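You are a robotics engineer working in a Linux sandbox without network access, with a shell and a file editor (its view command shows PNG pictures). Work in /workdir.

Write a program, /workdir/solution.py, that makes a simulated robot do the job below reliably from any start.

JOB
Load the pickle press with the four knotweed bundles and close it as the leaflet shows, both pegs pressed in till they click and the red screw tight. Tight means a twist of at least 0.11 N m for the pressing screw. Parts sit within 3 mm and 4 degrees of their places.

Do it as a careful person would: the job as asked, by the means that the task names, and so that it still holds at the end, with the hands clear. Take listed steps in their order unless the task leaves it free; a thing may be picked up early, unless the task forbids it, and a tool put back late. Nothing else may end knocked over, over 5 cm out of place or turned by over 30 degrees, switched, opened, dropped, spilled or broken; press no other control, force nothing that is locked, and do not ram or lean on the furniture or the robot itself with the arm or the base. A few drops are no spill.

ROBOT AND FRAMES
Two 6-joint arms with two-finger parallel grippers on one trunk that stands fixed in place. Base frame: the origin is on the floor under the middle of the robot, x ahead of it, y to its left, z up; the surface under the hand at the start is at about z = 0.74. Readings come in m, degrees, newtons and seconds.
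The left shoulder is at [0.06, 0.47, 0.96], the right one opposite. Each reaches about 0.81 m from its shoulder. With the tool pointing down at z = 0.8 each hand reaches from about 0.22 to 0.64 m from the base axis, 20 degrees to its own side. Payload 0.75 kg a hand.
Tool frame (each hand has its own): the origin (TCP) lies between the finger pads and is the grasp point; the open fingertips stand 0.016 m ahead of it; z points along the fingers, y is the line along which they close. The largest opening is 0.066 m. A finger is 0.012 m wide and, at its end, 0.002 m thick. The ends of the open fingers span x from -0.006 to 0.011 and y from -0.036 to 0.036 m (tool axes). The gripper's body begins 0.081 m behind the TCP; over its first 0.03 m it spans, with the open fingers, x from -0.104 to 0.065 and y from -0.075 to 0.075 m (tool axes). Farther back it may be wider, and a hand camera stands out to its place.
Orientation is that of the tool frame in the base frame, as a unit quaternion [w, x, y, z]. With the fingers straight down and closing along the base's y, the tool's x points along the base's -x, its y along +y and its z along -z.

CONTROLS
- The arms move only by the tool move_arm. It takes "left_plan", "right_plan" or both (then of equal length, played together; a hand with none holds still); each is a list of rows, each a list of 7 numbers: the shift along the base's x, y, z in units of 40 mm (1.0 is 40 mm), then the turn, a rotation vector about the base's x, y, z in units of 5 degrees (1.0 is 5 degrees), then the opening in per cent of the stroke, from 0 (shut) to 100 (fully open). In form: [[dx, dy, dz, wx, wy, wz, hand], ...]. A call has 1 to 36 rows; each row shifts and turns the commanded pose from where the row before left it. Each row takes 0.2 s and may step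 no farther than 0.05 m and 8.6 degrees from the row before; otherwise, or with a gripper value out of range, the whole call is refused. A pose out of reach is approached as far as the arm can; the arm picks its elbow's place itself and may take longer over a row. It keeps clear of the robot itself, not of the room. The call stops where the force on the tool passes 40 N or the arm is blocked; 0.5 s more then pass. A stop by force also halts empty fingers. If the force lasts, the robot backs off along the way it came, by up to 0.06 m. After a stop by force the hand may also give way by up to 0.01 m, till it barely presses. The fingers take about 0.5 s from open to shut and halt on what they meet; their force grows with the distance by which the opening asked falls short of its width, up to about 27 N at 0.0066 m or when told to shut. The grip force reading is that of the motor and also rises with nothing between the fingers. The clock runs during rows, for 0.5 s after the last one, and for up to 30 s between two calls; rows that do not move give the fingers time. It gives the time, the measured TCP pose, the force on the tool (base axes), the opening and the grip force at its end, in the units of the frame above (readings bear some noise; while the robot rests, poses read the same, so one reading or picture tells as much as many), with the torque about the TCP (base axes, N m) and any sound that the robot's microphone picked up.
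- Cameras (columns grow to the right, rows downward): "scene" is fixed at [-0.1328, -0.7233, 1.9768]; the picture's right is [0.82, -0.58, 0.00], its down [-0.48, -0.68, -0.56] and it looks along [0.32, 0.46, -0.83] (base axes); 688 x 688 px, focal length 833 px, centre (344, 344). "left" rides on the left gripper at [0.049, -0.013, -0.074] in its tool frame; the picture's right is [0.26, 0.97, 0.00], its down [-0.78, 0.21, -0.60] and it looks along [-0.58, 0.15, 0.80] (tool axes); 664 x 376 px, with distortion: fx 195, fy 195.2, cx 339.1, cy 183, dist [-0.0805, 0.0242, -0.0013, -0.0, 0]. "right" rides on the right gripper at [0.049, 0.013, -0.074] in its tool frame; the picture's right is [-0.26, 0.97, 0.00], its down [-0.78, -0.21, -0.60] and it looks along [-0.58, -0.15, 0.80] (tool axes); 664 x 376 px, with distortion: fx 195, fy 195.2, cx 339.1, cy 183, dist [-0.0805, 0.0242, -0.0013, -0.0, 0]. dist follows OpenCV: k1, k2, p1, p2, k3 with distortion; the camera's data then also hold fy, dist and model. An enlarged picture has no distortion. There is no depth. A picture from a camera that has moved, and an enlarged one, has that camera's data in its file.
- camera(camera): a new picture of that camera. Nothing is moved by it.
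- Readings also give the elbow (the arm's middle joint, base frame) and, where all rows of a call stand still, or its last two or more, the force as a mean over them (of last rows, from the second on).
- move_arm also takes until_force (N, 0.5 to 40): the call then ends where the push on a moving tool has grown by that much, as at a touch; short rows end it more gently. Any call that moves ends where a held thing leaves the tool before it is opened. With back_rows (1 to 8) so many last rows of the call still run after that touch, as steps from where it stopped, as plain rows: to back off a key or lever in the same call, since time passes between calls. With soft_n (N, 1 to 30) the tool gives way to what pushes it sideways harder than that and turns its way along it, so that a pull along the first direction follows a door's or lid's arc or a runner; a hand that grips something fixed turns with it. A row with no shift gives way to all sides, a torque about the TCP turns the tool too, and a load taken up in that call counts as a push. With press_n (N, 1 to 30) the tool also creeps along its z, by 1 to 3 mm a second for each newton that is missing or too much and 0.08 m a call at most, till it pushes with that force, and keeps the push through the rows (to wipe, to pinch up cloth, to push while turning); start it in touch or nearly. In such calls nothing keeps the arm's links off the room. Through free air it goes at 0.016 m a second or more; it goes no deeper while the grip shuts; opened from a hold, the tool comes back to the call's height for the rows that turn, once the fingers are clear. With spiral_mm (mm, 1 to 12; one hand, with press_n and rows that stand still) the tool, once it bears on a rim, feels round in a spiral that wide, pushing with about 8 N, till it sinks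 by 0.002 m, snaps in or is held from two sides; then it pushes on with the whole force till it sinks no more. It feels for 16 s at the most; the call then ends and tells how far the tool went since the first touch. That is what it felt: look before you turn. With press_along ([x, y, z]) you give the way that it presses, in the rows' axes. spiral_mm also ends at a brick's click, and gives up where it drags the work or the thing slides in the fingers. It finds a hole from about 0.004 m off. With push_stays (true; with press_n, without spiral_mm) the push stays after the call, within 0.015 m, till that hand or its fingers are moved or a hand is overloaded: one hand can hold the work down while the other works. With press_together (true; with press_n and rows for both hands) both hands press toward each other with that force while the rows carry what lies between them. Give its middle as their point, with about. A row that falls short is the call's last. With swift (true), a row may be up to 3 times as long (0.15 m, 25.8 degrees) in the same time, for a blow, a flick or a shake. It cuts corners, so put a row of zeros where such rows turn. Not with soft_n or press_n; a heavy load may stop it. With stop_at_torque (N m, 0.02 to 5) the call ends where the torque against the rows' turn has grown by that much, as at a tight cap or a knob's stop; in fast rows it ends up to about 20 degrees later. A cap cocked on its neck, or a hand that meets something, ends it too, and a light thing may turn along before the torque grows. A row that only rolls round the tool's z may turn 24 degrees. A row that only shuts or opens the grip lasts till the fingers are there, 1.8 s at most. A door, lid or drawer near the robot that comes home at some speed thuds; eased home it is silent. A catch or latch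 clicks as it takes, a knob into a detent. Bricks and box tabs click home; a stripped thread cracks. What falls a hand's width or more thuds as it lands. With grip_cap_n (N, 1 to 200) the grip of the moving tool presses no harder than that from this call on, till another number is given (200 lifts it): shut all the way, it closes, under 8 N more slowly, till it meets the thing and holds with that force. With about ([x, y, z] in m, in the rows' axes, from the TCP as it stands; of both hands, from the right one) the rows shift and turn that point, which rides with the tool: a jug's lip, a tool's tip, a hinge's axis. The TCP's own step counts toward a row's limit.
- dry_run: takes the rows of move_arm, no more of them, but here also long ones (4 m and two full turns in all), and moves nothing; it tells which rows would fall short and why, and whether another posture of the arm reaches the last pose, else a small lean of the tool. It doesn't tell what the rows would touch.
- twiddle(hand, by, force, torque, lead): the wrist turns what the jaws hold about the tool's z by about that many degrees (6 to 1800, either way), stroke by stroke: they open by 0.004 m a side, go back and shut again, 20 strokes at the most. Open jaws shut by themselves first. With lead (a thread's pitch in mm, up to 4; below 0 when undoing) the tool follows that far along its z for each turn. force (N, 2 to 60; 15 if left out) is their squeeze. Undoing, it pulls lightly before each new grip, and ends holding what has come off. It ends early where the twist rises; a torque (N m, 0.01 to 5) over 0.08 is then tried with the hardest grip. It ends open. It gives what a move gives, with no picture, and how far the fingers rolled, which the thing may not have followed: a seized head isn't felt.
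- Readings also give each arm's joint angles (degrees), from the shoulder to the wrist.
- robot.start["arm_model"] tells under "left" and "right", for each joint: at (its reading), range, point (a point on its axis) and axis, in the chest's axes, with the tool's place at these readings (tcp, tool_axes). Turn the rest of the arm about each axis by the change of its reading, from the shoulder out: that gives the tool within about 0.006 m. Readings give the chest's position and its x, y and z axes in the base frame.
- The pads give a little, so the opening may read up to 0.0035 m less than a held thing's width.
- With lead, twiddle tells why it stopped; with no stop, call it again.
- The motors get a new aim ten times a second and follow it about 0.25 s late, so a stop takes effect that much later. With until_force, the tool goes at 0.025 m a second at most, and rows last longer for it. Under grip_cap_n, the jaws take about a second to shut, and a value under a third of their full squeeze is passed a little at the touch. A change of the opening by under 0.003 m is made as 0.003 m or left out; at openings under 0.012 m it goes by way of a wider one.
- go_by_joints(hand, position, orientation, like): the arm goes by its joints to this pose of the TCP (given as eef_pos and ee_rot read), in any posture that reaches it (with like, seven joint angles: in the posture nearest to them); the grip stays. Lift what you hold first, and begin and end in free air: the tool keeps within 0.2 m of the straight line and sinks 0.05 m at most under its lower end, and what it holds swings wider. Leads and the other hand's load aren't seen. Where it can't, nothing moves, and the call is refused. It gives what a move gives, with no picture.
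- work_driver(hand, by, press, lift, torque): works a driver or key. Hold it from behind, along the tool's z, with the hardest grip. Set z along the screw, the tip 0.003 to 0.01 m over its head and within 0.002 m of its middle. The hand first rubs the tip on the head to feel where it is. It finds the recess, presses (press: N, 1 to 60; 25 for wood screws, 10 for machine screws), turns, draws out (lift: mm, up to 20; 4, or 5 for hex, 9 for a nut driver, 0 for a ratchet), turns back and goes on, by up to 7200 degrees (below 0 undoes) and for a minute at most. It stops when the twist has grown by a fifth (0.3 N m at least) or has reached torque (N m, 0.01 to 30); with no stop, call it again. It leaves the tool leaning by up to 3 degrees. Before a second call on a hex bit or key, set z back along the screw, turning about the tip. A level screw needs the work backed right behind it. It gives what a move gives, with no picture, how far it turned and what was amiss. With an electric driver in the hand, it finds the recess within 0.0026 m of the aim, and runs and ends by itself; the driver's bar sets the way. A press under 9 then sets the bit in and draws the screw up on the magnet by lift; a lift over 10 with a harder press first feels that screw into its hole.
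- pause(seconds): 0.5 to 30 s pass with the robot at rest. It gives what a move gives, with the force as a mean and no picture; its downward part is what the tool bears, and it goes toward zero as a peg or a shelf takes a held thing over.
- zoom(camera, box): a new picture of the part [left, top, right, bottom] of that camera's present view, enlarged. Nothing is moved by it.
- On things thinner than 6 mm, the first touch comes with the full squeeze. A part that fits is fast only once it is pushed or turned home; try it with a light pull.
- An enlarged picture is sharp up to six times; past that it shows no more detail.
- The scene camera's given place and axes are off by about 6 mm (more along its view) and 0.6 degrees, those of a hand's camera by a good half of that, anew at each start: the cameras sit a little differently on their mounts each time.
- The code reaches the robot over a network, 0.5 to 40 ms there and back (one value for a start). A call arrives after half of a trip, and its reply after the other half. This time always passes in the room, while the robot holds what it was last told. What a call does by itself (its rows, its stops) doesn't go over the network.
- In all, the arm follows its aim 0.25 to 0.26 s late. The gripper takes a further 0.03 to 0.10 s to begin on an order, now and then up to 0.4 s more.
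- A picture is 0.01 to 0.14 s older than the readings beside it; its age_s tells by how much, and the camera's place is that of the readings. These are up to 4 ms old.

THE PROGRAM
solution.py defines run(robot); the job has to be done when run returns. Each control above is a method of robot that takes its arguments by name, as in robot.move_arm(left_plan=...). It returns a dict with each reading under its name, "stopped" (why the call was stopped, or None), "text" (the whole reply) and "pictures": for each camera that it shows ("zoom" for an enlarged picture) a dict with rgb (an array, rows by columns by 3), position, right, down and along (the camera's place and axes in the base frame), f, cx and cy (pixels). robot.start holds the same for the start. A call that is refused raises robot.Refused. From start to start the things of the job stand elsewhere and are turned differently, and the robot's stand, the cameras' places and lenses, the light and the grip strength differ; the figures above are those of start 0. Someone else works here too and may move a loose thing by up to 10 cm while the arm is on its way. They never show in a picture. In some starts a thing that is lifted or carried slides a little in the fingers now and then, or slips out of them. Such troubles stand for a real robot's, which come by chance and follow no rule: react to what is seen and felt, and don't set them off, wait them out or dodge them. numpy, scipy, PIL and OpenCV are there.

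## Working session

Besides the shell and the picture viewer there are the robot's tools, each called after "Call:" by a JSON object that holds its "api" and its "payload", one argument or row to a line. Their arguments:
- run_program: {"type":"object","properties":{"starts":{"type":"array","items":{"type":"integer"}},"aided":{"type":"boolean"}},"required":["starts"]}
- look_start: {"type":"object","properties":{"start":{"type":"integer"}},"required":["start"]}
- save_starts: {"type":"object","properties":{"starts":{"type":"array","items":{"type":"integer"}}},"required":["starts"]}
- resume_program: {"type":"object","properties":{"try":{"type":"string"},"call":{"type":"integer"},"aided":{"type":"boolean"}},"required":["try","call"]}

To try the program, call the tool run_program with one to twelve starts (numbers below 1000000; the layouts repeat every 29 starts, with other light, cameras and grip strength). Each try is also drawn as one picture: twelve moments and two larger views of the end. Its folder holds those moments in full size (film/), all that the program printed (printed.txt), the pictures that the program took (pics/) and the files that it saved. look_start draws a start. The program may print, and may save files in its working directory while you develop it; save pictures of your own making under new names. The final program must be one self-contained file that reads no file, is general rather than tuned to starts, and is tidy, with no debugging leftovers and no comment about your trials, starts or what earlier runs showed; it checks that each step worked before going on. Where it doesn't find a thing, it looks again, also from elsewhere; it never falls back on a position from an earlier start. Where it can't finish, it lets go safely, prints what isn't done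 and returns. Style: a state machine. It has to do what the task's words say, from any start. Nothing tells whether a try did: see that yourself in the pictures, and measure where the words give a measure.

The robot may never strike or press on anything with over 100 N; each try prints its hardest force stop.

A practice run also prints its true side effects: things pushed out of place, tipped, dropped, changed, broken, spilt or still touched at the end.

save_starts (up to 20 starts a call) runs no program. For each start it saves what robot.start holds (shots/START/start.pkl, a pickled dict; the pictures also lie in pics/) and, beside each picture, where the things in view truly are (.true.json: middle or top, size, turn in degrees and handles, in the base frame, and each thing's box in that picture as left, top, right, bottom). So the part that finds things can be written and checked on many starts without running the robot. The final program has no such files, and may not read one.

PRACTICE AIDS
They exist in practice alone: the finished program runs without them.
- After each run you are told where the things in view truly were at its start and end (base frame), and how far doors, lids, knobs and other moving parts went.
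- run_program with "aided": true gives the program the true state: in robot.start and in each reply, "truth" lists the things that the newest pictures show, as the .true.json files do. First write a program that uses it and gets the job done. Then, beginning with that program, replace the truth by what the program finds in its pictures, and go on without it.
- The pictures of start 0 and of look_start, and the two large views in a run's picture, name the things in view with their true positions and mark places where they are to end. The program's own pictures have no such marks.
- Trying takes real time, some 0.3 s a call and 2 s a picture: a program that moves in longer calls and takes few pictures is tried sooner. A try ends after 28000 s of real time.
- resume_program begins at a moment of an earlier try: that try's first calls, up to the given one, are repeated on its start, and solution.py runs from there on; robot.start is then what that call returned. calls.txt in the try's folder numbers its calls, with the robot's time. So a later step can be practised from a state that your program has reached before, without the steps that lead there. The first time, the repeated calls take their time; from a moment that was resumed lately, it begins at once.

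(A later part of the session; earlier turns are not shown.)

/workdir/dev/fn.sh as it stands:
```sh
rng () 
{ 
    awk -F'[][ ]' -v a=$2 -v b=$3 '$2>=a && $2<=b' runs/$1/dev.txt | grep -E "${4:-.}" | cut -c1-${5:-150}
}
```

```bash
cd /workdir; . dev/fn.sh; rng 079_start137 30 900 "SITE|PRINT|TOOK|FOUND|UNSEEN|REVIEW|LAID" 140
```

```text
[30 14] FOUND scene bundle [0.5  0.39 0.76] err [13.3 -4.5 -0.3] yaw 0.4
[31 14] FOUND scene bundle [0.44 0.39 0.76] err [12.7 -5.4 -0.3] yaw -0.2
[32 14] FOUND scene bundle [0.37 0.47 0.76] err [14.1 -0.7 -2.6] yaw 0.6
[33 14] FOUND scene peg [ 0.58 -0.36  0.76] err [ 5.8 -9.8 -2.2] yaw -0.2
[34 14] FOUND scene peg [ 0.62 -0.24  0.75] err [  9.5 -13.1   0. ] yaw 89.7
[45 73]   UNSEEN left tub
[48 77] TOOK tub left yaw lean roll -180 -27 0 cost 1.6
[62 101] SITE [0.37 0.04] 88.0
[76 125] TOOK grid left yaw lean roll -90 9 0 cost 0.7
[109 167] LAID [0. 0. 7.] grasp [-0.1 -3.5 27. ]
[116 169] REVIEW True grid [-0.7  0.3  4. ] yaw -0.0 tilt 0.2 TRUE [-1. -0.  4.] yaw 0 tilt 0
[133 205] TOOK bundle left yaw lean roll -90 8 23 cost 3.7
[147 223]   UNSEEN left grid
[156 232]   UNSEEN left grid
[176 254] LAID [57.5  0.  32.7] grasp [ 6.3 -5.3 11. ]
[183 255] REVIEW True bundle [59.3 -0.1 21.6] yaw -1.6 tilt 0.1 TRUE [59.   0.1 22. ] yaw -2 tilt 0
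[201 298] TOOK bundle left yaw lean roll 90 0 -23 cost 3.6
[251 358] LAID [-58.3   0.   32.7] grasp [ 5.7  4.7 11.6]
[256 360] REVIEW False bundle [-57.6  -1.2  21.6] yaw -0.5 tilt 0.7 TRUE [-58.  -1.  22.] yaw 0 tilt 0
[256 360] PRINT Trying to lay the four bundles on the grid: the bundle does not sit in its place
[262 373] REVIEW False bundle [-58.6  -1.   21.6] yaw 1.0 tilt 5.4 TRUE [-58.  -1.  22.] yaw 0 tilt 0
[276 400] TOOK bundle left yaw lean roll -90 0 23 cost 11.8
[293 415] LAID [-58.3   0.   32.7] grasp [ 9.6 -3.  16.5]
[298 417] REVIEW False bundle [-63.2   0.2  19.3] yaw 0.5 tilt 2.0 TRUE [-61.   -0.1  22. ] yaw 0 tilt 0
[298 417] PRINT Trying to lay the four bundles on the grid: the bundle does not sit in its place
[305 429] REVIEW False bundle [-62.5  -0.4  21.5] yaw 0.3 tilt 0.0 TRUE [-61.   -0.1  22. ] yaw 0 tilt 0
[319 455] TOOK bundle left yaw lean roll 90 0 -23 cost 8.2
[336 477] LAID [-58.3   0.   32.7] grasp [ 9.   2.1 15.7]
[341 479] REVIEW True bundle [-61.1   1.1  21.6] yaw -0.5 tilt 0.0 TRUE [-62.1   1.8  22. ] yaw -1 tilt 0
[359 520] TOOK bundle left yaw lean roll 90 0 0 cost 1.3
[385 558] LAID [23.   0.  39.7] grasp [-0.2  3.2 11.5]
[390 560] REVIEW True bundle [22.2 -0.3 21.6] yaw -0.1 tilt 0.3 TRUE [22.  -0.2 22. ] yaw 0 tilt 0
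[409 599] TOOK bundle left yaw lean roll 90 0 0 cost 3.2
[436 633] LAID [-23.    0.   39.7] grasp [ -0.  -27.5  10.2]
[441 634] REVIEW True bundle [-22.9   0.4  21.6] yaw -0.0 tilt 0.0 TRUE [-23.    0.2  22. ] yaw 0 tilt 0
[446 646] REVIEW True bundle [-23.1  -0.1  21.7] yaw 0.0 tilt 0.2 TRUE [-23.    0.2  22. ] yaw 0 tilt 0
[448 646] REVIEW True bundle [22.2  0.1 21.7] yaw -0.3 tilt 0.1 TRUE [22.  -0.2 22. ] yaw 0 tilt 0
[450 646] REVIEW False bundle [-61.9   1.7  21.7] yaw -0.2 tilt 0.1 TRUE [-62.1   1.8  22. ] yaw -1 tilt 0
[452 646] REVIEW True bundle [58.6 -0.9 21.7] yaw -2.0 tilt 0.1 TRUE [59.1 -0.9 22. ] yaw -2 tilt 0
[457 653] REVIEW True bundle [-61.3   1.4  21.7] yaw -1.3 tilt 0.4 TRUE [-62.1   1.8  22. ] yaw -1 tilt 0
[461 660] REVIEW True bundle [-23.   -0.1  21.7] yaw 0.2 tilt 0.1 TRUE [-23.    0.2  22. ] yaw 0 tilt 0
[463 660] REVIEW True bundle [22.1  0.3 21.7] yaw -0.2 tilt 0.1 TRUE [22.  -0.2 22. ] yaw 0 tilt 0
[465 660] REVIEW False bundle [-61.7   2.1  21.7] yaw -0.8 tilt 0.1 TRUE [-62.1   1.8  22. ] yaw -1 tilt 0
[467 660] REVIEW True bundle [58.5 -1.  21.7] yaw -2.1 tilt 0.1 TRUE [59.1 -0.9 22. ] yaw -2 tilt 0
[472 667] REVIEW True bundle [-61.4   1.6  21.7] yaw -1.7 tilt 0.3 TRUE [-62.1   1.8  22. ] yaw -1 tilt 0
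[476 674] REVIEW True bundle [-23.    0.2  21.7] yaw 0.2 tilt 0.1 TRUE [-23.    0.2  22. ] yaw 0 tilt 0
[478 674] REVIEW True bundle [22.2  0.3 21.7] yaw -0.2 tilt 0.1 TRUE [22.  -0.2 22. ] yaw 0 tilt 0
[480 674] REVIEW False bundle [-61.8   2.2  21.7] yaw -0.8 tilt 0.1 TRUE [-62.1   1.8  22. ] yaw -1 tilt 0
[482 674] REVIEW True bundle [58.5 -0.9 21.7] yaw -2.1 tilt 0.1 TRUE [59.1 -0.9 22. ] yaw -2 tilt 0
[487 681] REVIEW True bundle [-61.4   1.7  21.7] yaw -1.7 tilt 0.3 TRUE [-62.1   1.8  22. ] yaw -1 tilt 0
[491 688] REVIEW True bundle [-23.3  -0.2  21.7] yaw 0.2 tilt 0.2 TRUE [-23.    0.2  22. ] yaw 0 tilt 0
[493 688] REVIEW True bundle [22.1  0.2 21.7] yaw -0.3 tilt 0.1 TRUE [22.  -0.2 22. ] yaw 0 tilt 0
[495 688] REVIEW False bundle [-62.    1.9  21.7] yaw -0.5 tilt 0.1 TRUE [-62.1   1.8  22. ] yaw -1 tilt 0
[497 688] REVIEW True bundle [58.4 -1.  21.7] yaw -2.2 tilt 0.1 TRUE [59.1 -0.9 22. ] yaw -2 tilt 0
[502 695] REVIEW False bundle [-61.8   1.9  21.7] yaw -0.5 tilt 0.0 TRUE [-62.1   1.8  22. ] yaw -1 tilt 0
[517 722] TOOK bundle left yaw lean roll 90 0 0 cost 2.1
[535 750] REVIEW True bundle [-61.7   1.7  21.7] yaw 0.4 tilt 0.2 TRUE [-61.1   1.9  22. ] yaw -1 tilt 0
[550 771] TOOK bundle left yaw lean roll 90 0 0 cost 2.5
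[558 788]   UNSEEN left bundle
[560 788]   UNSEEN right bundle
[561 788] PRINT Trying to lay the four bundles on the grid: the bundle is not to be made out in the fingers
[563 793]   UNSEEN left bundle
[565 796]   UNSEEN right tub
[573 796] FOUND right tub [0.35 0.14 0.74] err [-7.5  7.6  2.4] yaw 1.4
[573 796] PRINT Trying to lay the four bundles on the grid: the tub is not where it was
[575 806] SITE [0.35 0.14] 92.0
[576 806]   UNSEEN left bundle
[578 813]   UNSEEN right tub
[584 813] FOUND right tub [0.35 0.22 0.74] err [3.8 2.3 1. ] yaw -0.6
[584 813] PRINT Trying to lay the four bundles on the grid: the tub is not where it was
[586 823] SITE [0.35 0.22] 82.0
[613 867] TOOK bundle left yaw lean roll 90 0 0 cost 2.3
[639 895] LAID [-23.    0.   39.7] grasp [  0.3 -27.2  10.8]
[644 897] REVIEW True bundle [-23.    1.5  21.7] yaw 0.5 tilt 0.2 TRUE [-22.4   0.1  22. ] yaw 1 tilt 0
[649 906] REVIEW True bundle [-23.1   1.1  21.7] yaw 0.4 tilt 0.1 TRUE [-22.4   0.1  22. ] yaw 1 tilt 0
[651 906] REVIEW True bundle [22.7 -1.5 21.8] yaw -0.2 tilt 0.1 TRUE [22.9 -3.1 22. ] yaw 0 tilt 0
[653 906] REVIEW True bundle [-62.    1.   21.8] yaw -0.0 tilt 0.0 TRUE [-61.8  -0.7  22. ] yaw 0 tilt 0
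[655 906] REVIEW False bundle [62.1 -1.5 21.8] yaw -0.8 tilt 0.2 TRUE [63.3 -2.  22. ] yaw 1 tilt 0
[660 912] REVIEW False bundle [62.7 -1.5 21.7] yaw -0.1 tilt 0.1 TRUE [63.3 -2.  22. ] yaw 1 tilt 0
[674 943] TOOK bundle left yaw lean roll 90 0 0 cost 1.9
[692 976] REVIEW True bundle [62.1  0.2 21.7] yaw 0.4 tilt 0.1 TRUE [63.  -0.1 22. ] yaw 1 tilt 0
[708 1008] TOOK bundle left yaw lean roll 90 0 0 cost 1.4
[735 1039] LAID [23.   0.  42.7] grasp [-0.3  2.7 10.6]
[740 1041] REVIEW True bundle [23.4  0.3 21.6] yaw 0.2 tilt 0.1 TRUE [23.5 -0.9 22. ] yaw 0 tilt 0
[745 1050] REVIEW True bundle [-23.5   1.9  21.7] yaw 0.4 tilt 0.1 TRUE [-22.7   2.1  22. ] yaw 1 tilt 0
[747 1050] REVIEW True bundle [23.2 -0.1 21.7] yaw 0.1 tilt 0.1 TRUE [23.5 -0.9 22. ] yaw 0 tilt 0
[749 1050] REVIEW False bundle [-62.6   1.4  21.7] yaw 0.0 tilt 0.0 TRUE [-62.    0.2  22. ] yaw 1 tilt 0
[751 1050] REVIEW True bundle [62.3 -0.  21.7] yaw 0.5 tilt 0.1 TRUE [63.  -0.1 22. ] yaw 1 tilt 0
[756 1057] REVIEW True bundle [-62.1   0.3  21.7] yaw -0.5 tilt 0.5 TRUE [-62.    0.2  22. ] yaw 1 tilt 0
[760 1064] REVIEW True bundle [-23.5   2.1  21.7] yaw 0.5 tilt 0.1 TRUE [-22.7   2.1  22. ] yaw 1 tilt 0
[762 1064] REVIEW True bundle [23.2 -0.2 21.7] yaw -0.1 tilt 0.1 TRUE [23.5 -0.9 22. ] yaw 0 tilt 0
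[764 1064] REVIEW False bundle [-62.9   0.9  21.7] yaw -0.3 tilt 0.1 TRUE [-62.    0.2  22. ] yaw 1 tilt 0
[766 1064] REVIEW True bundle [62.2 -0.1 21.7] yaw 0.5 tilt 0.1 TRUE [63.  -0.1 22. ] yaw 1 tilt 0
[771 1074] REVIEW True bundle [-62.1   0.4  21.7] yaw -0.6 tilt 0.4 TRUE [-62.    0.2  22. ] yaw 1 tilt 0
[775 1080] REVIEW True bundle [-23.5   2.2  21.7] yaw 0.4 tilt 0.1 TRUE [-22.7   2.1  22. ] yaw 1 tilt 0
[777 1080] REVIEW True bundle [23.2 -0.1 21.7] yaw -0.1 tilt 0.1 TRUE [23.5 -0.9 22. ] yaw 0 tilt 0
[779 1080] REVIEW False bundle [-62.8   0.9  21.7] yaw -0.4 tilt 0.1 TRUE [-62.    0.2  22. ] yaw 1 tilt 0
[781 1080] REVIEW True bundle [62.1 -0.1 21.7] yaw 0.5 tilt 0.1 TRUE [63.  -0.1 22. ] yaw 1 tilt 0
[786 1091] REVIEW True bundle [-62.1   0.4  21.7] yaw -0.7 tilt 0.4 TRUE [-62.    0.2  22. ] yaw 1 tilt 0
[790 1097] REVIEW True bundle [-23.5   2.3  21.7] yaw 0.4 tilt 0.1 TRUE [-22.7   2.1  22. ] yaw 1 tilt 0
[792 1097] REVIEW True bundle [23.2  0.  21.7] yaw -0.1 tilt 0.1 TRUE [23.5 -0.9 22. ] yaw 0 tilt 0
[794 1097] REVIEW False bundle [-63.    1.2  21.7] yaw -1.1 tilt 0.4 TRUE [-62.    0.2  22. ] yaw 1 tilt 0
[796 1097] REVIEW True bundle [62.2 -0.  21.7] yaw 0.4 tilt 0.1 TRUE [63.  -0.1 22. ] yaw 1 tilt 0
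[801 1103] REVIEW True bundle [-61.9   0.6  21.7] yaw -1.1 tilt 0.2 TRUE [-62.    0.2  22. ] yaw 1 tilt 0
[805 1110] REVIEW True bundle [-23.5   2.2  21.7] yaw 0.4 tilt 0.1 TRUE [-22.7   2.1  22. ] yaw 1 tilt 0
[807 1110] REVIEW True bundle [23.2  0.1 21.7] yaw -0.1 tilt 0.1 TRUE [23.5 -0.9 22. ] yaw 0 tilt 0
[809 1110] REVIEW False bundle [-63.    1.2  21.8] yaw -1.2 tilt 0.3 TRUE [-62.    0.2  22. ] yaw 1 tilt 0
[811 1110] REVIEW True bundle [62.3  0.  21.7] yaw 0.5 tilt 0.1 TRUE [63.  -0.1 22. ] yaw 1 tilt 0
[816 1117] REVIEW True bundle [-61.9   0.9  21.7] yaw -1.5 tilt 0.1 TRUE [-62.    0.2  22. ] yaw 1 tilt 0
[820 1123] REVIEW True bundle [-23.5   2.2  21.7] yaw 0.4 tilt 0.1 TRUE [-22.7   2.1  22. ] yaw 1 tilt 0
[822 1123] REVIEW True bundle [23.1  0.  21.7] yaw -0.1 tilt 0.1 TRUE [23.5 -0.9 22. ] yaw 0 tilt 0
[824 1123] REVIEW False bundle [-62.9   1.3  21.8] yaw -1.3 tilt 0.3 TRUE [-62.    0.2  22. ] yaw 1 tilt 0
[826 1123] REVIEW True bundle [62.2  0.  21.7] yaw 0.5 tilt 0.1 TRUE [63.  -0.1 22. ] yaw 1 tilt 0
[831 1130] REVIEW True bundle [-62.    0.8  21.7] yaw -1.5 tilt 0.2 TRUE [-62.    0.2  22. ] yaw 1 tilt 0
[846 1155] TOOK plate right yaw lean roll 60 -18 0 cost 3.3
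[848 1158] PRINT Trying to put the plate on the bundles: the plate slipped out of the fingers
[855 1162] FOUND scene plate [ 0.46 -0.14  0.74] err [ 4.9  1.2 -2.3] yaw -0.4
[870 1188] TOOK plate right yaw lean roll 60 -18 0 cost 3.4
[898 1236] TOOK plate left yaw lean roll 90 18 0 cost 1.5
```

```bash
cd /workdir; . dev/fn.sh; rng 079_start137 502 590 "." 175 | grep -v "STATE\|cands\|examine"
```

```text
[502 695]  measure left bundle span 6/7 match 0.82 mk 0.94 shown 0.71 surp 0.5 [-0.9  1.   1.5  0.2 -0.1  0.5] err [ 0.9  3.6 -0.8] yaw -0.7
[502 695] REVIEW False bundle [-61.8   1.9  21.7] yaw -0.5 tilt 0.0 TRUE [-62.1   1.8  22. ] yaw -1 tilt 0
[502 695] ALL G(-2.0 -1.1 4 y0 t0) B(59.1 -0.9 22 y-2 t0) B(-62.1 1.8 22 y-1 t0) B(22.0 -0.2 22 y0 t0) B(-23.0 0.2 22 y0 t0)
[502 695] direct inf
[502 695] handiest 2.1 left 90 0 0 0 0.029
[503 703] grip left 35.8 -> 36.0 0.0
[504 708] travel left [0.38 0.02 0.84] q [-54.  32.  48.  -1.  75. -52.] bias [ 2.3 -0.2 -2.3  1.3 -1.8 -0.9]
[505 708]  measure left bundle span 22/5 match 0.93 mk 0.90 shown 0.87 surp 0.6 [ 0.1  2.4 -0.7 -0.6  1.   0.1] err [ 2.7  4.1 -2.6] yaw -1.1
[506 708]  measure left bundle span 4/3 match 0.88 mk 0.89 shown 1.01 surp 0.5 [ 0.2  0.  -0.9 -1.   0.4 -0.1] err [ 2.8  2.1 -2.9] yaw -1.2
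[507 709] travel left [0.34 0.02 0.82] q [-58.  35.  60.  -2.  66. -55.] bias [ 1.9 -2.8 -1.8  1.8 -2.1 -0.9]
[508 711] settle left lag [ 0.7 -0.1  1.7] trim [0. 0. 0. 0. 0. 0.]
[509 711]  measure left bundle span 8/5 match 0.79 mk 0.91 shown 0.96 surp 0.8 [ 1.  -1.3 -1.4  0.2 -0.4  0. ] err [ 3.7  0.9 -3.4] yaw -1.0
[511 716] settle left lag [ 0.8 -0.4 -0.1] trim [ 0.1  0.1  0.  -0.1 -0.1  0.2]
[512 717] line left [338.2  24.5 779. ] lag [ 0.9 -0.6  1.8] F [-1.1, 1.4, 2.5] w 36.0
[513 719] line left [338.4  24.3 772.5] lag [ 0.8 -0.4  0.3] F [1.2, -0.5, 2.1] w 36.0
[514 719]  measure left bundle span 4/5 match 0.82 mk 0.90 shown 0.92 surp 0.3 [ 0.9  0.1 -0.7  0.3 -0.2  0.3] err [ 3.7  1.8 -2.6] yaw -0.3
[515 720] grip left 0.0 -> 27.6 33.2
[516 722] line left [335.9  25.  835.9] lag [ 2.2 -0.8  6.3] F [1.1, 0.2, -4.7] w 27.6
[517 722]  measure left bundle span 4/8 match 0.83 mk 0.69 shown 0.80 surp 1.1 [ 3.9  0.5 -3.9 -0.1 -1.7 -0.5] err [ 5.3  0.9 -5.5] yaw -0.9
[517 722] inhand left True [-1.3  0.1 -0.5 -0.  -0.9  0.3]
[517 722] TOOK bundle left yaw lean roll 90 0 0 cost 2.1
[517 722] direct 1.3
[518 728] travel left [0.46 0.17 0.8 ] q [-36.  37.  67.  -2.  62.  54.] bias [ 2.  -1.6 -1.7  1.2 -2.2 -0.5]
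[519 728]  measure left bundle span 4/6 match 0.88 mk 0.79 shown 0.80 surp 1.1 [ 0.7 -4.  -4.5 -1.4  0.  -0.2] err [ 2.4 -4.1 -5.5] yaw -1.1
[519 728] inhand left True [-0.2  0.   0.1  0.  -0.5  0.1]
[521 732] settle left lag [ 0.7 -0.5  1.1] trim [ 0.1  0.1 -0.1 -0.  -0.2  0.1]
[522 732]  measure left bundle span 4/6 match 0.93 mk 0.90 shown 0.81 surp 1.0 [ 0.7 -3.7 -4.3 -1.  -0.1 -0.2] err [ 3.2 -3.7 -5.8] yaw -1.0
[522 732] inhand left True [-0.3  0.1  0.2 -0.  -0.8  0.1]
[523 734] line left [460.1 167.  774.7] lag [-1.3  0.2  0.5] F [-4.3, 2.5, 0.7] w 27.6
[524 736] line left [460.8 166.3 772.8] lag [-2.   0.9 -1.6] F [-2.4, 1.8, 1.8] w 27.6
[525 737] line left [460.7 166.5 767.7] lag [-1.9  0.7 -0.5] F [-2.7, 2.2, 1.9] w 27.6
[526 739] line left [461.3 165.8 765.9] lag [-2.5  1.4 -1.7] F [-1.5, 1.7, 2.9] w 27.6
[527 740] line left [461.8 165.7 764.5] lag [-3.   1.5 -3.3] F [-3.7, 2.5, 4.8] w 27.6
[527 740] lowered -2.7
[528 742] line left [462.5 165.3 767.2] lag [-0.9  0.4 -0.7] F [0.2, 0.0, -1.8] w 27.6
[529 743] grip left 34.0 -> 34.6 0.1
[530 745] line left [462.5 165.1 807.7] lag [-0.6 -0.8  4.5] F [1.3, -0.4, -2.6] w 34.6
[531 750] travel left [0.34 0.13 0.9 ] q [-42.  68. 107. -40.  30.  62.] bias [ 1.8 -1.6  0.3  1.2 -2.3 -0.5]
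[532 750]  measure left tub span 31/10 match 0.94 mk 1.00 shown 0.90 surp 0.8 [ 4.6 -1.4  3.2 -0.1 -0.7  0.5] err [8.  0.7 2.6] yaw -0.4
[533 750]  measure left bundle span 15/10 match 0.82 mk 0.94 shown 0.83 surp 0.9 [ 1.9 -3.4 -2.6 -0.6 -1.8  2.3] err [ 3.7 -2.  -3.7] yaw 1.8
[534 750]  measure left tub span 4/2 match 0.96 mk 1.00 shown 0.90 surp 0.1 [ 0.1  0.   0.   0.  -0.   0. ] err [ 3.4  2.  -0.2] yaw -1.1
[535 750]  measure left bundle span 6/7 match 0.83 mk 0.94 shown 0.86 surp 0.8 [ 0.7 -3.1 -2.2 -0.7 -1.2  0.6] err [ 2.8 -1.7 -3.4] yaw 1.1
[535 750] REVIEW True bundle [-61.7   1.7  21.7] yaw 0.4 tilt 0.2 TRUE [-61.1   1.9  22. ] yaw -1 tilt 0
[535 750] ALL G(0.0 -1.0 4 y0 t0) B(59.1 -1.9 22 y-3 t0) B(-61.1 1.9 22 y-1 t0) B(23.0 -0.2 22 y0 t0)
[535 750] direct 2.5
[536 754] grip left 41.0 -> 41.0 0.1
[537 757] travel left [0.46 0.16 0.83] q [-36.  40.  64.  -2.  67.  54.] bias [ 0.1 -0.8 -1.6  1.5 -1.5 -1.2]
[538 757]  measure left bundle span 23/13 match 0.92 mk 0.93 shown 0.97 surp 0.5 [-1.3  0.  -2.9 -0.7 -0.5 -0.5] err [-0.   0.  -3.3] yaw -1.7
[539 757]  measure left bundle span 4/5 match 0.93 mk 0.95 shown 0.99 surp 0.3 [ 0.1 -0.9 -2.  -0.6 -0.1  0.1] err [ 0.9 -0.6 -2.4] yaw -1.6
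[540 758] travel left [0.46 0.17 0.81] q [-36.  38.  67.  -3.  62.  54.] bias [ 1.  -1.5  0.1  1.7 -1.5 -1.1]
[541 761] settle left lag [ 0.8 -0.4  1.1] trim [0. 0. 0. 0. 0. 0.]
[542 761]  measure left bundle span 5/5 match 0.93 mk 1.00 shown 1.00 surp 0.4 [ 0.5 -1.2 -1.2 -0.2 -0.1  0.1] err [ 1.3 -0.9 -1.7] yaw -1.5
[544 765] settle left lag [-0.4  0.3 -0.5] trim [-0.  -0.1 -0.6  0.1  0.5 -0.2]
[545 766] line left [462.4 164.5 772.8] lag [-0.4  0.2 -0.4] F [1.2, 0.2, 2.9] w 41.0
[546 768] line left [462.2 164.5 764.4] lag [-0.2  0.2 -0. ] F [-0.3, 0.0, 2.4] w 41.0
[547 768]  measure left bundle span 4/5 match 0.91 mk 0.97 shown 1.00 surp 0.4 [ 0.1 -1.4 -1.5 -0.4 -0.3  0.2] err [ 0.9 -1.2 -1.9] yaw -1.4
[548 769] grip left 0.0 -> 27.6 33.4
[549 771] line left [461.8 164.8 784.2] lag [ 0.5 -0.2  4.2] F [1.9, -1.4, -3.4] w 27.6
[550 771]  measure left bundle span 4/8 match 0.89 mk 0.76 shown 0.82 surp 1.3 [ 0.8 -3.9 -3.1 -1.4 -0.3 -0.3] err [ 1.2 -3.7 -4. ] yaw -1.9
[550 771] inhand left True [-0.8  0.2 -0.5 -0.2 -1.2  0.2]
[550 771] TOOK bundle left yaw lean roll 90 0 0 cost 2.5
[550 771] direct 0.9
[551 776] travel right [ 0.39 -0.11  0.93] q [ 30.  60.  91.  57.  54. -98.] bias [-5.9  6.2 -7.8 -2.1 -1.6  2.4]
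[552 776]  measure right tub span 25/5 match 0.97 mk 0.98 shown 1.00 surp 1.0 [1.4 4.9 1.9 0.3 0.2 0.7] err [5.1 6.8 2. ] yaw -0.4
[552 776] WATCHER right
[553 782] travel left [0.38 0.03 0.93] q [-54.  34.  37.  -2.  89. -52.] bias [ 1.6  2.2  0.1  1.4 -1.7 -0.6]
[554 782]  measure left tub span 20/5 match 0.98 mk 1.00 shown 0.80 surp 0.8 [-2.2  1.7  0.   0.1  0.5 -0.9] err [2.9 7.2 0.6] yaw -1.5
[555 784] travel left [0.34 0.03 0.86] q [-57.  38.  56.  -3.  73. -54.] bias [ 2.8  1.   0.2  1.3 -2.1  0.3]
[557 788] settle left lag [ 0.7 -0.4  1. ] trim [-0.   0.2 -0.   0.  -0.1  0. ]
[558 788]  measure left bundle span 6/6 match 0.19 mk 0.14 shown 0.79 surp 0.7 [ 2.4  0.3 -3.3 -0.1 -0.3 -0. ] err [28.1  3.4 37.7] yaw 3.4
[558 788]   UNSEEN left bundle
[558 788] inhand left False [-0.  0. -0.  0.  0.  0.]
[559 788]  measure right tub span 4/1 match 0.93 mk 1.00 shown 0.79 surp 0.3 [ 0.2 -0.2  0.1  0.  -0.   0.1] err [5.1 5.4 0.7] yaw -0.5
[560 788]  measure right bundle span 20/8 match 0.46 mk 0.11 shown 0.83 surp 1.7 [  3.3 -21.1  10.6   0.2  -0.1  -0.7] err [ 29.1 -18.2  51.6] yaw 2.7
[560 788]   UNSEEN right bundle
[560 788] inhand right False [-0.  0. -0.  0.  0.  0.]
[561 788]  measure left tub span 8/2 match 0.91 mk 1.00 shown 0.53 surp 1.0 [-0.4 -0.7  0.4 -0.   0.   0.6] err [4.6 4.8 1. ] yaw 0.0
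[561 788] PRINT Trying to lay the four bundles on the grid: the bundle is not to be made out in the fingers
[562 793] travel left [0.34 0.21 0.86] q [-43.  63.  98.  -3.  57. -37.] bias [ 2.9  1.7 -0.1  1.2 -2.1 -0.1]
[563 793]  measure left bundle span 7/6 match 0.19 mk 0.04 shown 0.75 surp 1.2 [ 0.6 -0.1  0.7 -0.6 -3.5 -0.7] err [16.3  4.5 36.4] yaw 3.8
[563 793]   UNSEEN left bundle
[563 793] inhand left False [-0.  0. -0.  0.  0.  0.]
[563 793] direct 0.9
[564 796] travel right [ 0.44 -0.1   0.99] q [ 30.  47.  51.  36.  85. -88.] bias [-6.2  5.6 -8.5 -2.4 -1.5  2.3]
[565 796]  measure right tub span 29/8 match 0.35 mk 0.14 shown 1.00 surp 2.8 [-13.9   9.2   3.3   0.9   0.2   4.4] err [ -3.2 -70.5   3.9] yaw 0.9
[565 796]   UNSEEN right tub
[571 796]  measure right tub span 25/4 match 0.84 mk 0.72 shown 1.00 surp 0.5 [ 0.2  2.3  1.9  1.3 -0.4  0. ] err [-7.3  8.5  3.9] yaw 1.4
[572 796]  measure right tub span 25/4 match 0.50 mk 0.47 shown 0.76 surp 0.5 [ 1.4  2.9  2.   1.1 -0.   0.1] err [-9.7 51.6  4. ] yaw 1.4
[573 796]  measure right tub span 25/4 match 0.87 mk 0.84 shown 1.00 surp 0.6 [  3.7 -15.4   1.8   1.3  -0.4   0. ] err [-7.4  8.6  3.8] yaw 1.4
[573 796] FOUND right tub [0.35 0.14 0.74] err [-7.5  7.6  2.4] yaw 1.4
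[573 796] PRINT Trying to lay the four bundles on the grid: the tub is not where it was
[574 802] travel left [0.33 0.3  0.89] q [-32.  75. 110.  -3.  57. -25.] bias [ 2.9  1.6 -0.1  1.2 -2.1 -0.1]
[575 806] travel right [ 0.08 -0.23  0.99] q [ 82. 102. 113.   0.  78.   2.] bias [-6.2  5.7 -8.9 -2.6 -1.5  2.3]
[575 806] EFFORTS 28.0 20.2 [0.36 0.04] 90.0 now [0.35 0.14] 92.0 157
[575 806] SITE [0.35 0.14] 92.0
[576 806]  measure left bundle span 7/6 match 0.21 mk 0.21 shown 0.79 surp 0.7 [ 1.5  0.2 -2.7 -0.2 -0.6 -0.2] err [17.3  3.2 31.9] yaw 4.3
[576 806]   UNSEEN left bundle
[576 806] inhand left False [-0.  0. -0.  0.  0.  0.]
[576 806] direct 0.4
[577 813] travel right [ 0.34 -0.02  0.93] q [ 48.  62.  93.  57.  30. -76.] bias [-6.2  5.7 -8.9 -2.6 -1.5  2.3]
[578 813]  measure right tub span 44/9 match 0.21 mk 0.10 shown 1.00 surp 2.8 [-9.6 10.4  3.  -0.1  1.9 -5.1] err [ -5.2 -72.9   5.4] yaw 4.3
[578 813]   UNSEEN right tub
[584 813]  measure right tub span 25/4 match 0.81 mk 0.78 shown 1.00 surp 0.4 [ 3.1  9.1 -4.6 -0.2 -0.3 -0.3] err [ 4.   1.4 -2.6] yaw -0.6
[584 813] FOUND right tub [0.35 0.22 0.74] err [3.8 2.3 1. ] yaw -0.6
[584 813] PRINT Trying to lay the four bundles on the grid: the tub is not where it was
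[585 819] travel left [0.33 0.39 0.9 ] q [-16.  84. 116.  -3.  60. -10.] bias [ 2.9  1.6 -0.1  1.2 -2.1 -0.1]
[586 823] travel right [ 0.08 -0.23  0.99] q [ 83. 102. 113.   0.  78.   3.] bias [-6.2  5.7 -6.6 -2.3 -1.4  2.3]
[586 823] EFFORTS 39.4 20.3 [0.36 0.04] 90.0 now [0.35 0.22] 82.0 157
[586 823] SITE [0.35 0.22] 82.0
[586 823] direct 1.3
[587 830] travel left [0.43 0.1  0.8 ] q [-44.  33.  58.  -3.  66. -13.] bias [ 2.9  1.6 -0.1  1.2 -2.1 -0.1]
[588 830]  measure left bundle span 7/6 match 0.18 mk 0.34 shown 0.78 surp 0.8 [ 0.9 -0.2 -2.3 -1.1 -1.4 -0.7] err [ 5.2  5.4 15.8] yaw 2.3
[588 830]   refit bundle match 0.88 surp 3.8 [  0.6  -1.7 -18.8   5.7  16.7  -2.5] err [ 4.9  3.9 -0.7] yaw 1.1
[588 830] inhand left True [-1.4 -1.  18.2  1.7 16.1  1.2]
[589 832] settle left lag [ 0.9 -1.   2. ] trim [0. 0. 0. 0. 0. 0.]
[590 832]  measure left bundle span 4/7 match 0.57 mk 0.44 shown 0.73 surp 1.6 [ 0.9 -0.2  0.6 -0.2 -0.9 -0. ] err [ 7.1  5.3 -3.8] yaw 1.0
[590 832]   refit bundle match 0.81 surp 0.9 [ 0.8 -1.   2.6 -2.3 -3.7 -1.4] err [ 7.1  4.5 -1.7] yaw -0.4
[590 832] inhand left True [-4.1 -1.2 17.1  1.7 12.2  2. ]
```

```bash
cd /workdir; . dev/fn.sh; rng 079_start126 0 230 "FOUND|travel|calib|PRINT|UNSEEN" 150; ls runs/079_start137/v | head -5; ls runs/079_start137/o | head -3
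```

```text
[6 4] calib left True [ 49.82 -10.07 -69.79]
[10 6] calib right True [ 42.32  13.02 -68.08]
[11 10] travel left [0.09 0.24 1.  ] q [-83. 101. 113.  -0.  78.  -3.] bias [0. 0. 0. 0. 0. 0.]
[12 13] travel right [ 0.09 -0.24  1.  ] q [ 83. 102. 114.  -0.  78.   3.] bias [0. 0. 0. 0. 0. 0.]
[18 13] FOUND scene leaflet [0.63 0.02 0.74] err [-95.8   7.3  -0.5] yaw -0.7
[24 13] FOUND scene press board [ 0.41 -0.26  0.74] err [-3.2  6.6 -0. ] yaw -0.5
[25 13] FOUND scene bundle board [0.46 0.28 0.74] err [ 0.6  6.4 -0. ] yaw -0.4
[26 13] FOUND scene tub [ 0.46 -0.    0.74] err [-2.8  5.2  0. ] yaw -0.1
[27 13] FOUND scene lid [ 0.41 -0.28  0.75] err [-3.6  6.6  0.5] yaw -0.6
[28 13] FOUND scene grid [0.46 0.22 0.75] err [-1.1  6.9  0. ] yaw -0.4
[34 13] FOUND scene plate [ 0.41 -0.16  0.75] err [-4.3  7.5  0.5] yaw -0.6
[42 13] FOUND scene bundle [0.49 0.35 0.76] err [ 0.3  6.8 -0.3] yaw -1.1
[54 52] travel left [0.35 0.32 0.93] q [-29.  78. 105.  -0.  64.  -1.] bias [ 0. -0. -0.  0.  0.  0.]
[62 52] FOUND left bundle [0.64 0.31 0.76] err [ 31.9 -12.8   0.6] yaw -1.6
[63 52] FOUND left bundle [0.41 0.34 0.76] err [25.8 -4.2 -0.3] yaw -1.3
[64 52] FOUND left bundle [0.52 0.33 0.76] err [28.2 -6.4 -0.3] yaw -1.5
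[74 76] travel left [0.11 0.23 1.  ] q [-83. 102. 114.  -0.  78.  -3.] bias [16.7 -4.7  1.7 -5.1 -0.6  3.8]
[75 80] travel right [ 0.46 -0.39  0.93] q [ 12.  65.  86.   0.  69. -35.] bias [-0. -0.  0. -0.  0. -0.]
[82 80] FOUND right peg [ 0.65 -0.27  0.75] err [12.1  1.3  0. ] yaw 87.9
[91 91] travel right [ 0.54 -0.37  0.93] q [  8.  58.  77.  13.  59. -45.] bias [-0.1 -0.1 -2.9  1.7 -2.5 -0. ]
[108 103] travel right [ 0.3  -0.24  0.93] q [ 45.  77. 101.  -1.  70.  40.] bias [ 0.7 -1.1 -5.7  3.5 -1.8  3.9]
[125 117] travel right [ 0.46 -0.39  0.93] q [13. 63. 83. -3. 73. 41.] bias [-1.5 -1.6 -4.5  2.8 -1.5  4.1]
[126 117]   UNSEEN right peg
[141 117] FOUND right peg [ 0.34 -0.52  0.75] err [ 2.4 -6.1 -2. ] yaw -88.8
[142 130] travel right [ 0.41 -0.13  0.99] q [ 40.  61.  70.  11.  68. -38.] bias [-1.7 -1.2 -2.1  2.5 -1.2  4.1]
[148 137] travel right [ 0.09 -0.24  1.  ] q [ 82. 102. 113.   0.  78.   2.] bias [-1.7 -1.2 -2.1  2.5 -1.2  4.1]
[149 142] travel left [0.54 0.37 0.93] q [-14.  52.  67.   5.  77.  36.] bias [16.7 -4.7  1.7 -5.1 -0.6  3.8]
[155 153] travel left [0.11 0.23 1.  ] q [-83. 102. 113.   0.  79.  -3.] bias [16.7 -4.7  1.7 -5.1 -0.6  3.8]
[156 158] travel right [ 0.54 -0.37  0.93] q [ 18.  57.  76. -19.  60.  53.] bias [-1.7 -1.2 -2.1  2.5 -1.2  4.1]
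[161 158] PRINT Trying to find the parts: not found: screw
[162 168] travel right [ 0.09 -0.24  1.  ] q [ 82. 102. 113.   0.  79.   2.] bias [-1.7 -1.2 -2.1  2.5 -1.2  4.1]
[168 168] FOUND scene screw [ 0.38 -0.45  0.75] err [-47.5   4.2  -0. ] yaw -1.0
[170 185] travel left [0.44 0.05 0.9 ] q [-52.  34.  42.  10.  82. 127.] bias [16.9 -4.9  1.7 -5.2 -0.6  3.8]
[171 185]   UNSEEN left tub
[181 185] PRINT Trying to stand the tub within easy reach: the tub is not where it was
[182 196] travel left [0.11 0.23 1.  ] q [-82. 102. 113.   0.  79.  -2.] bias [16.9 -4.9  1.7 -5.2 -0.6  3.8]
[193 208] travel right [ 0.35 -0.1   0.92] q [53. 68. 98. -7. 30. 11.] bias [-1.7 -1.2 -2.1  2.5 -1.2  4.1]
[209 269] travel right [ 0.48 -0.06  0.89] q [  48.   34.   43.  -12.   71. -132.] bias [-1.7 -1.2 -2.1  2.5 -1.2  4.1]
[211 271] travel right [ 0.45 -0.06  0.84] q [  51.   36.   59.  -15.   59. -125.] bias [-1.4  3.8 -4.5  2.6 -1.1  3.8]
[213 273]   UNSEEN right tub
[220 273] PRINT Trying to stand the tub within easy reach: the tub is not where it was
[222 285] travel right [ 0.09 -0.24  1.  ] q [ 83. 102. 114.  -0.  78.   3.] bias [-1.4  3.8 -4.5  2.6 -1.1  3.8]
[228 285] FOUND scene tub [0.34 0.01 0.74] err [-35.7   4.6   0. ] yaw -1.3
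[230 302] travel left [0.43 0.23 0.84] q [ -31.   55.   90.   -5.   55. -111.] bias [16.9 -5.   1.7 -5.2 -0.6  3.8]
0018_scene_leaflet.jpg
0019_scene_press_board.jpg
0020_scene_bundle_board.jpg
0021_scene_bundle_board.jpg
0022_scene_bundle_board.jpg
0018_c_scene_leaflet.pkl
0019_c_scene_press_board.pkl
0020_c_scene_bundle_board.pkl
```

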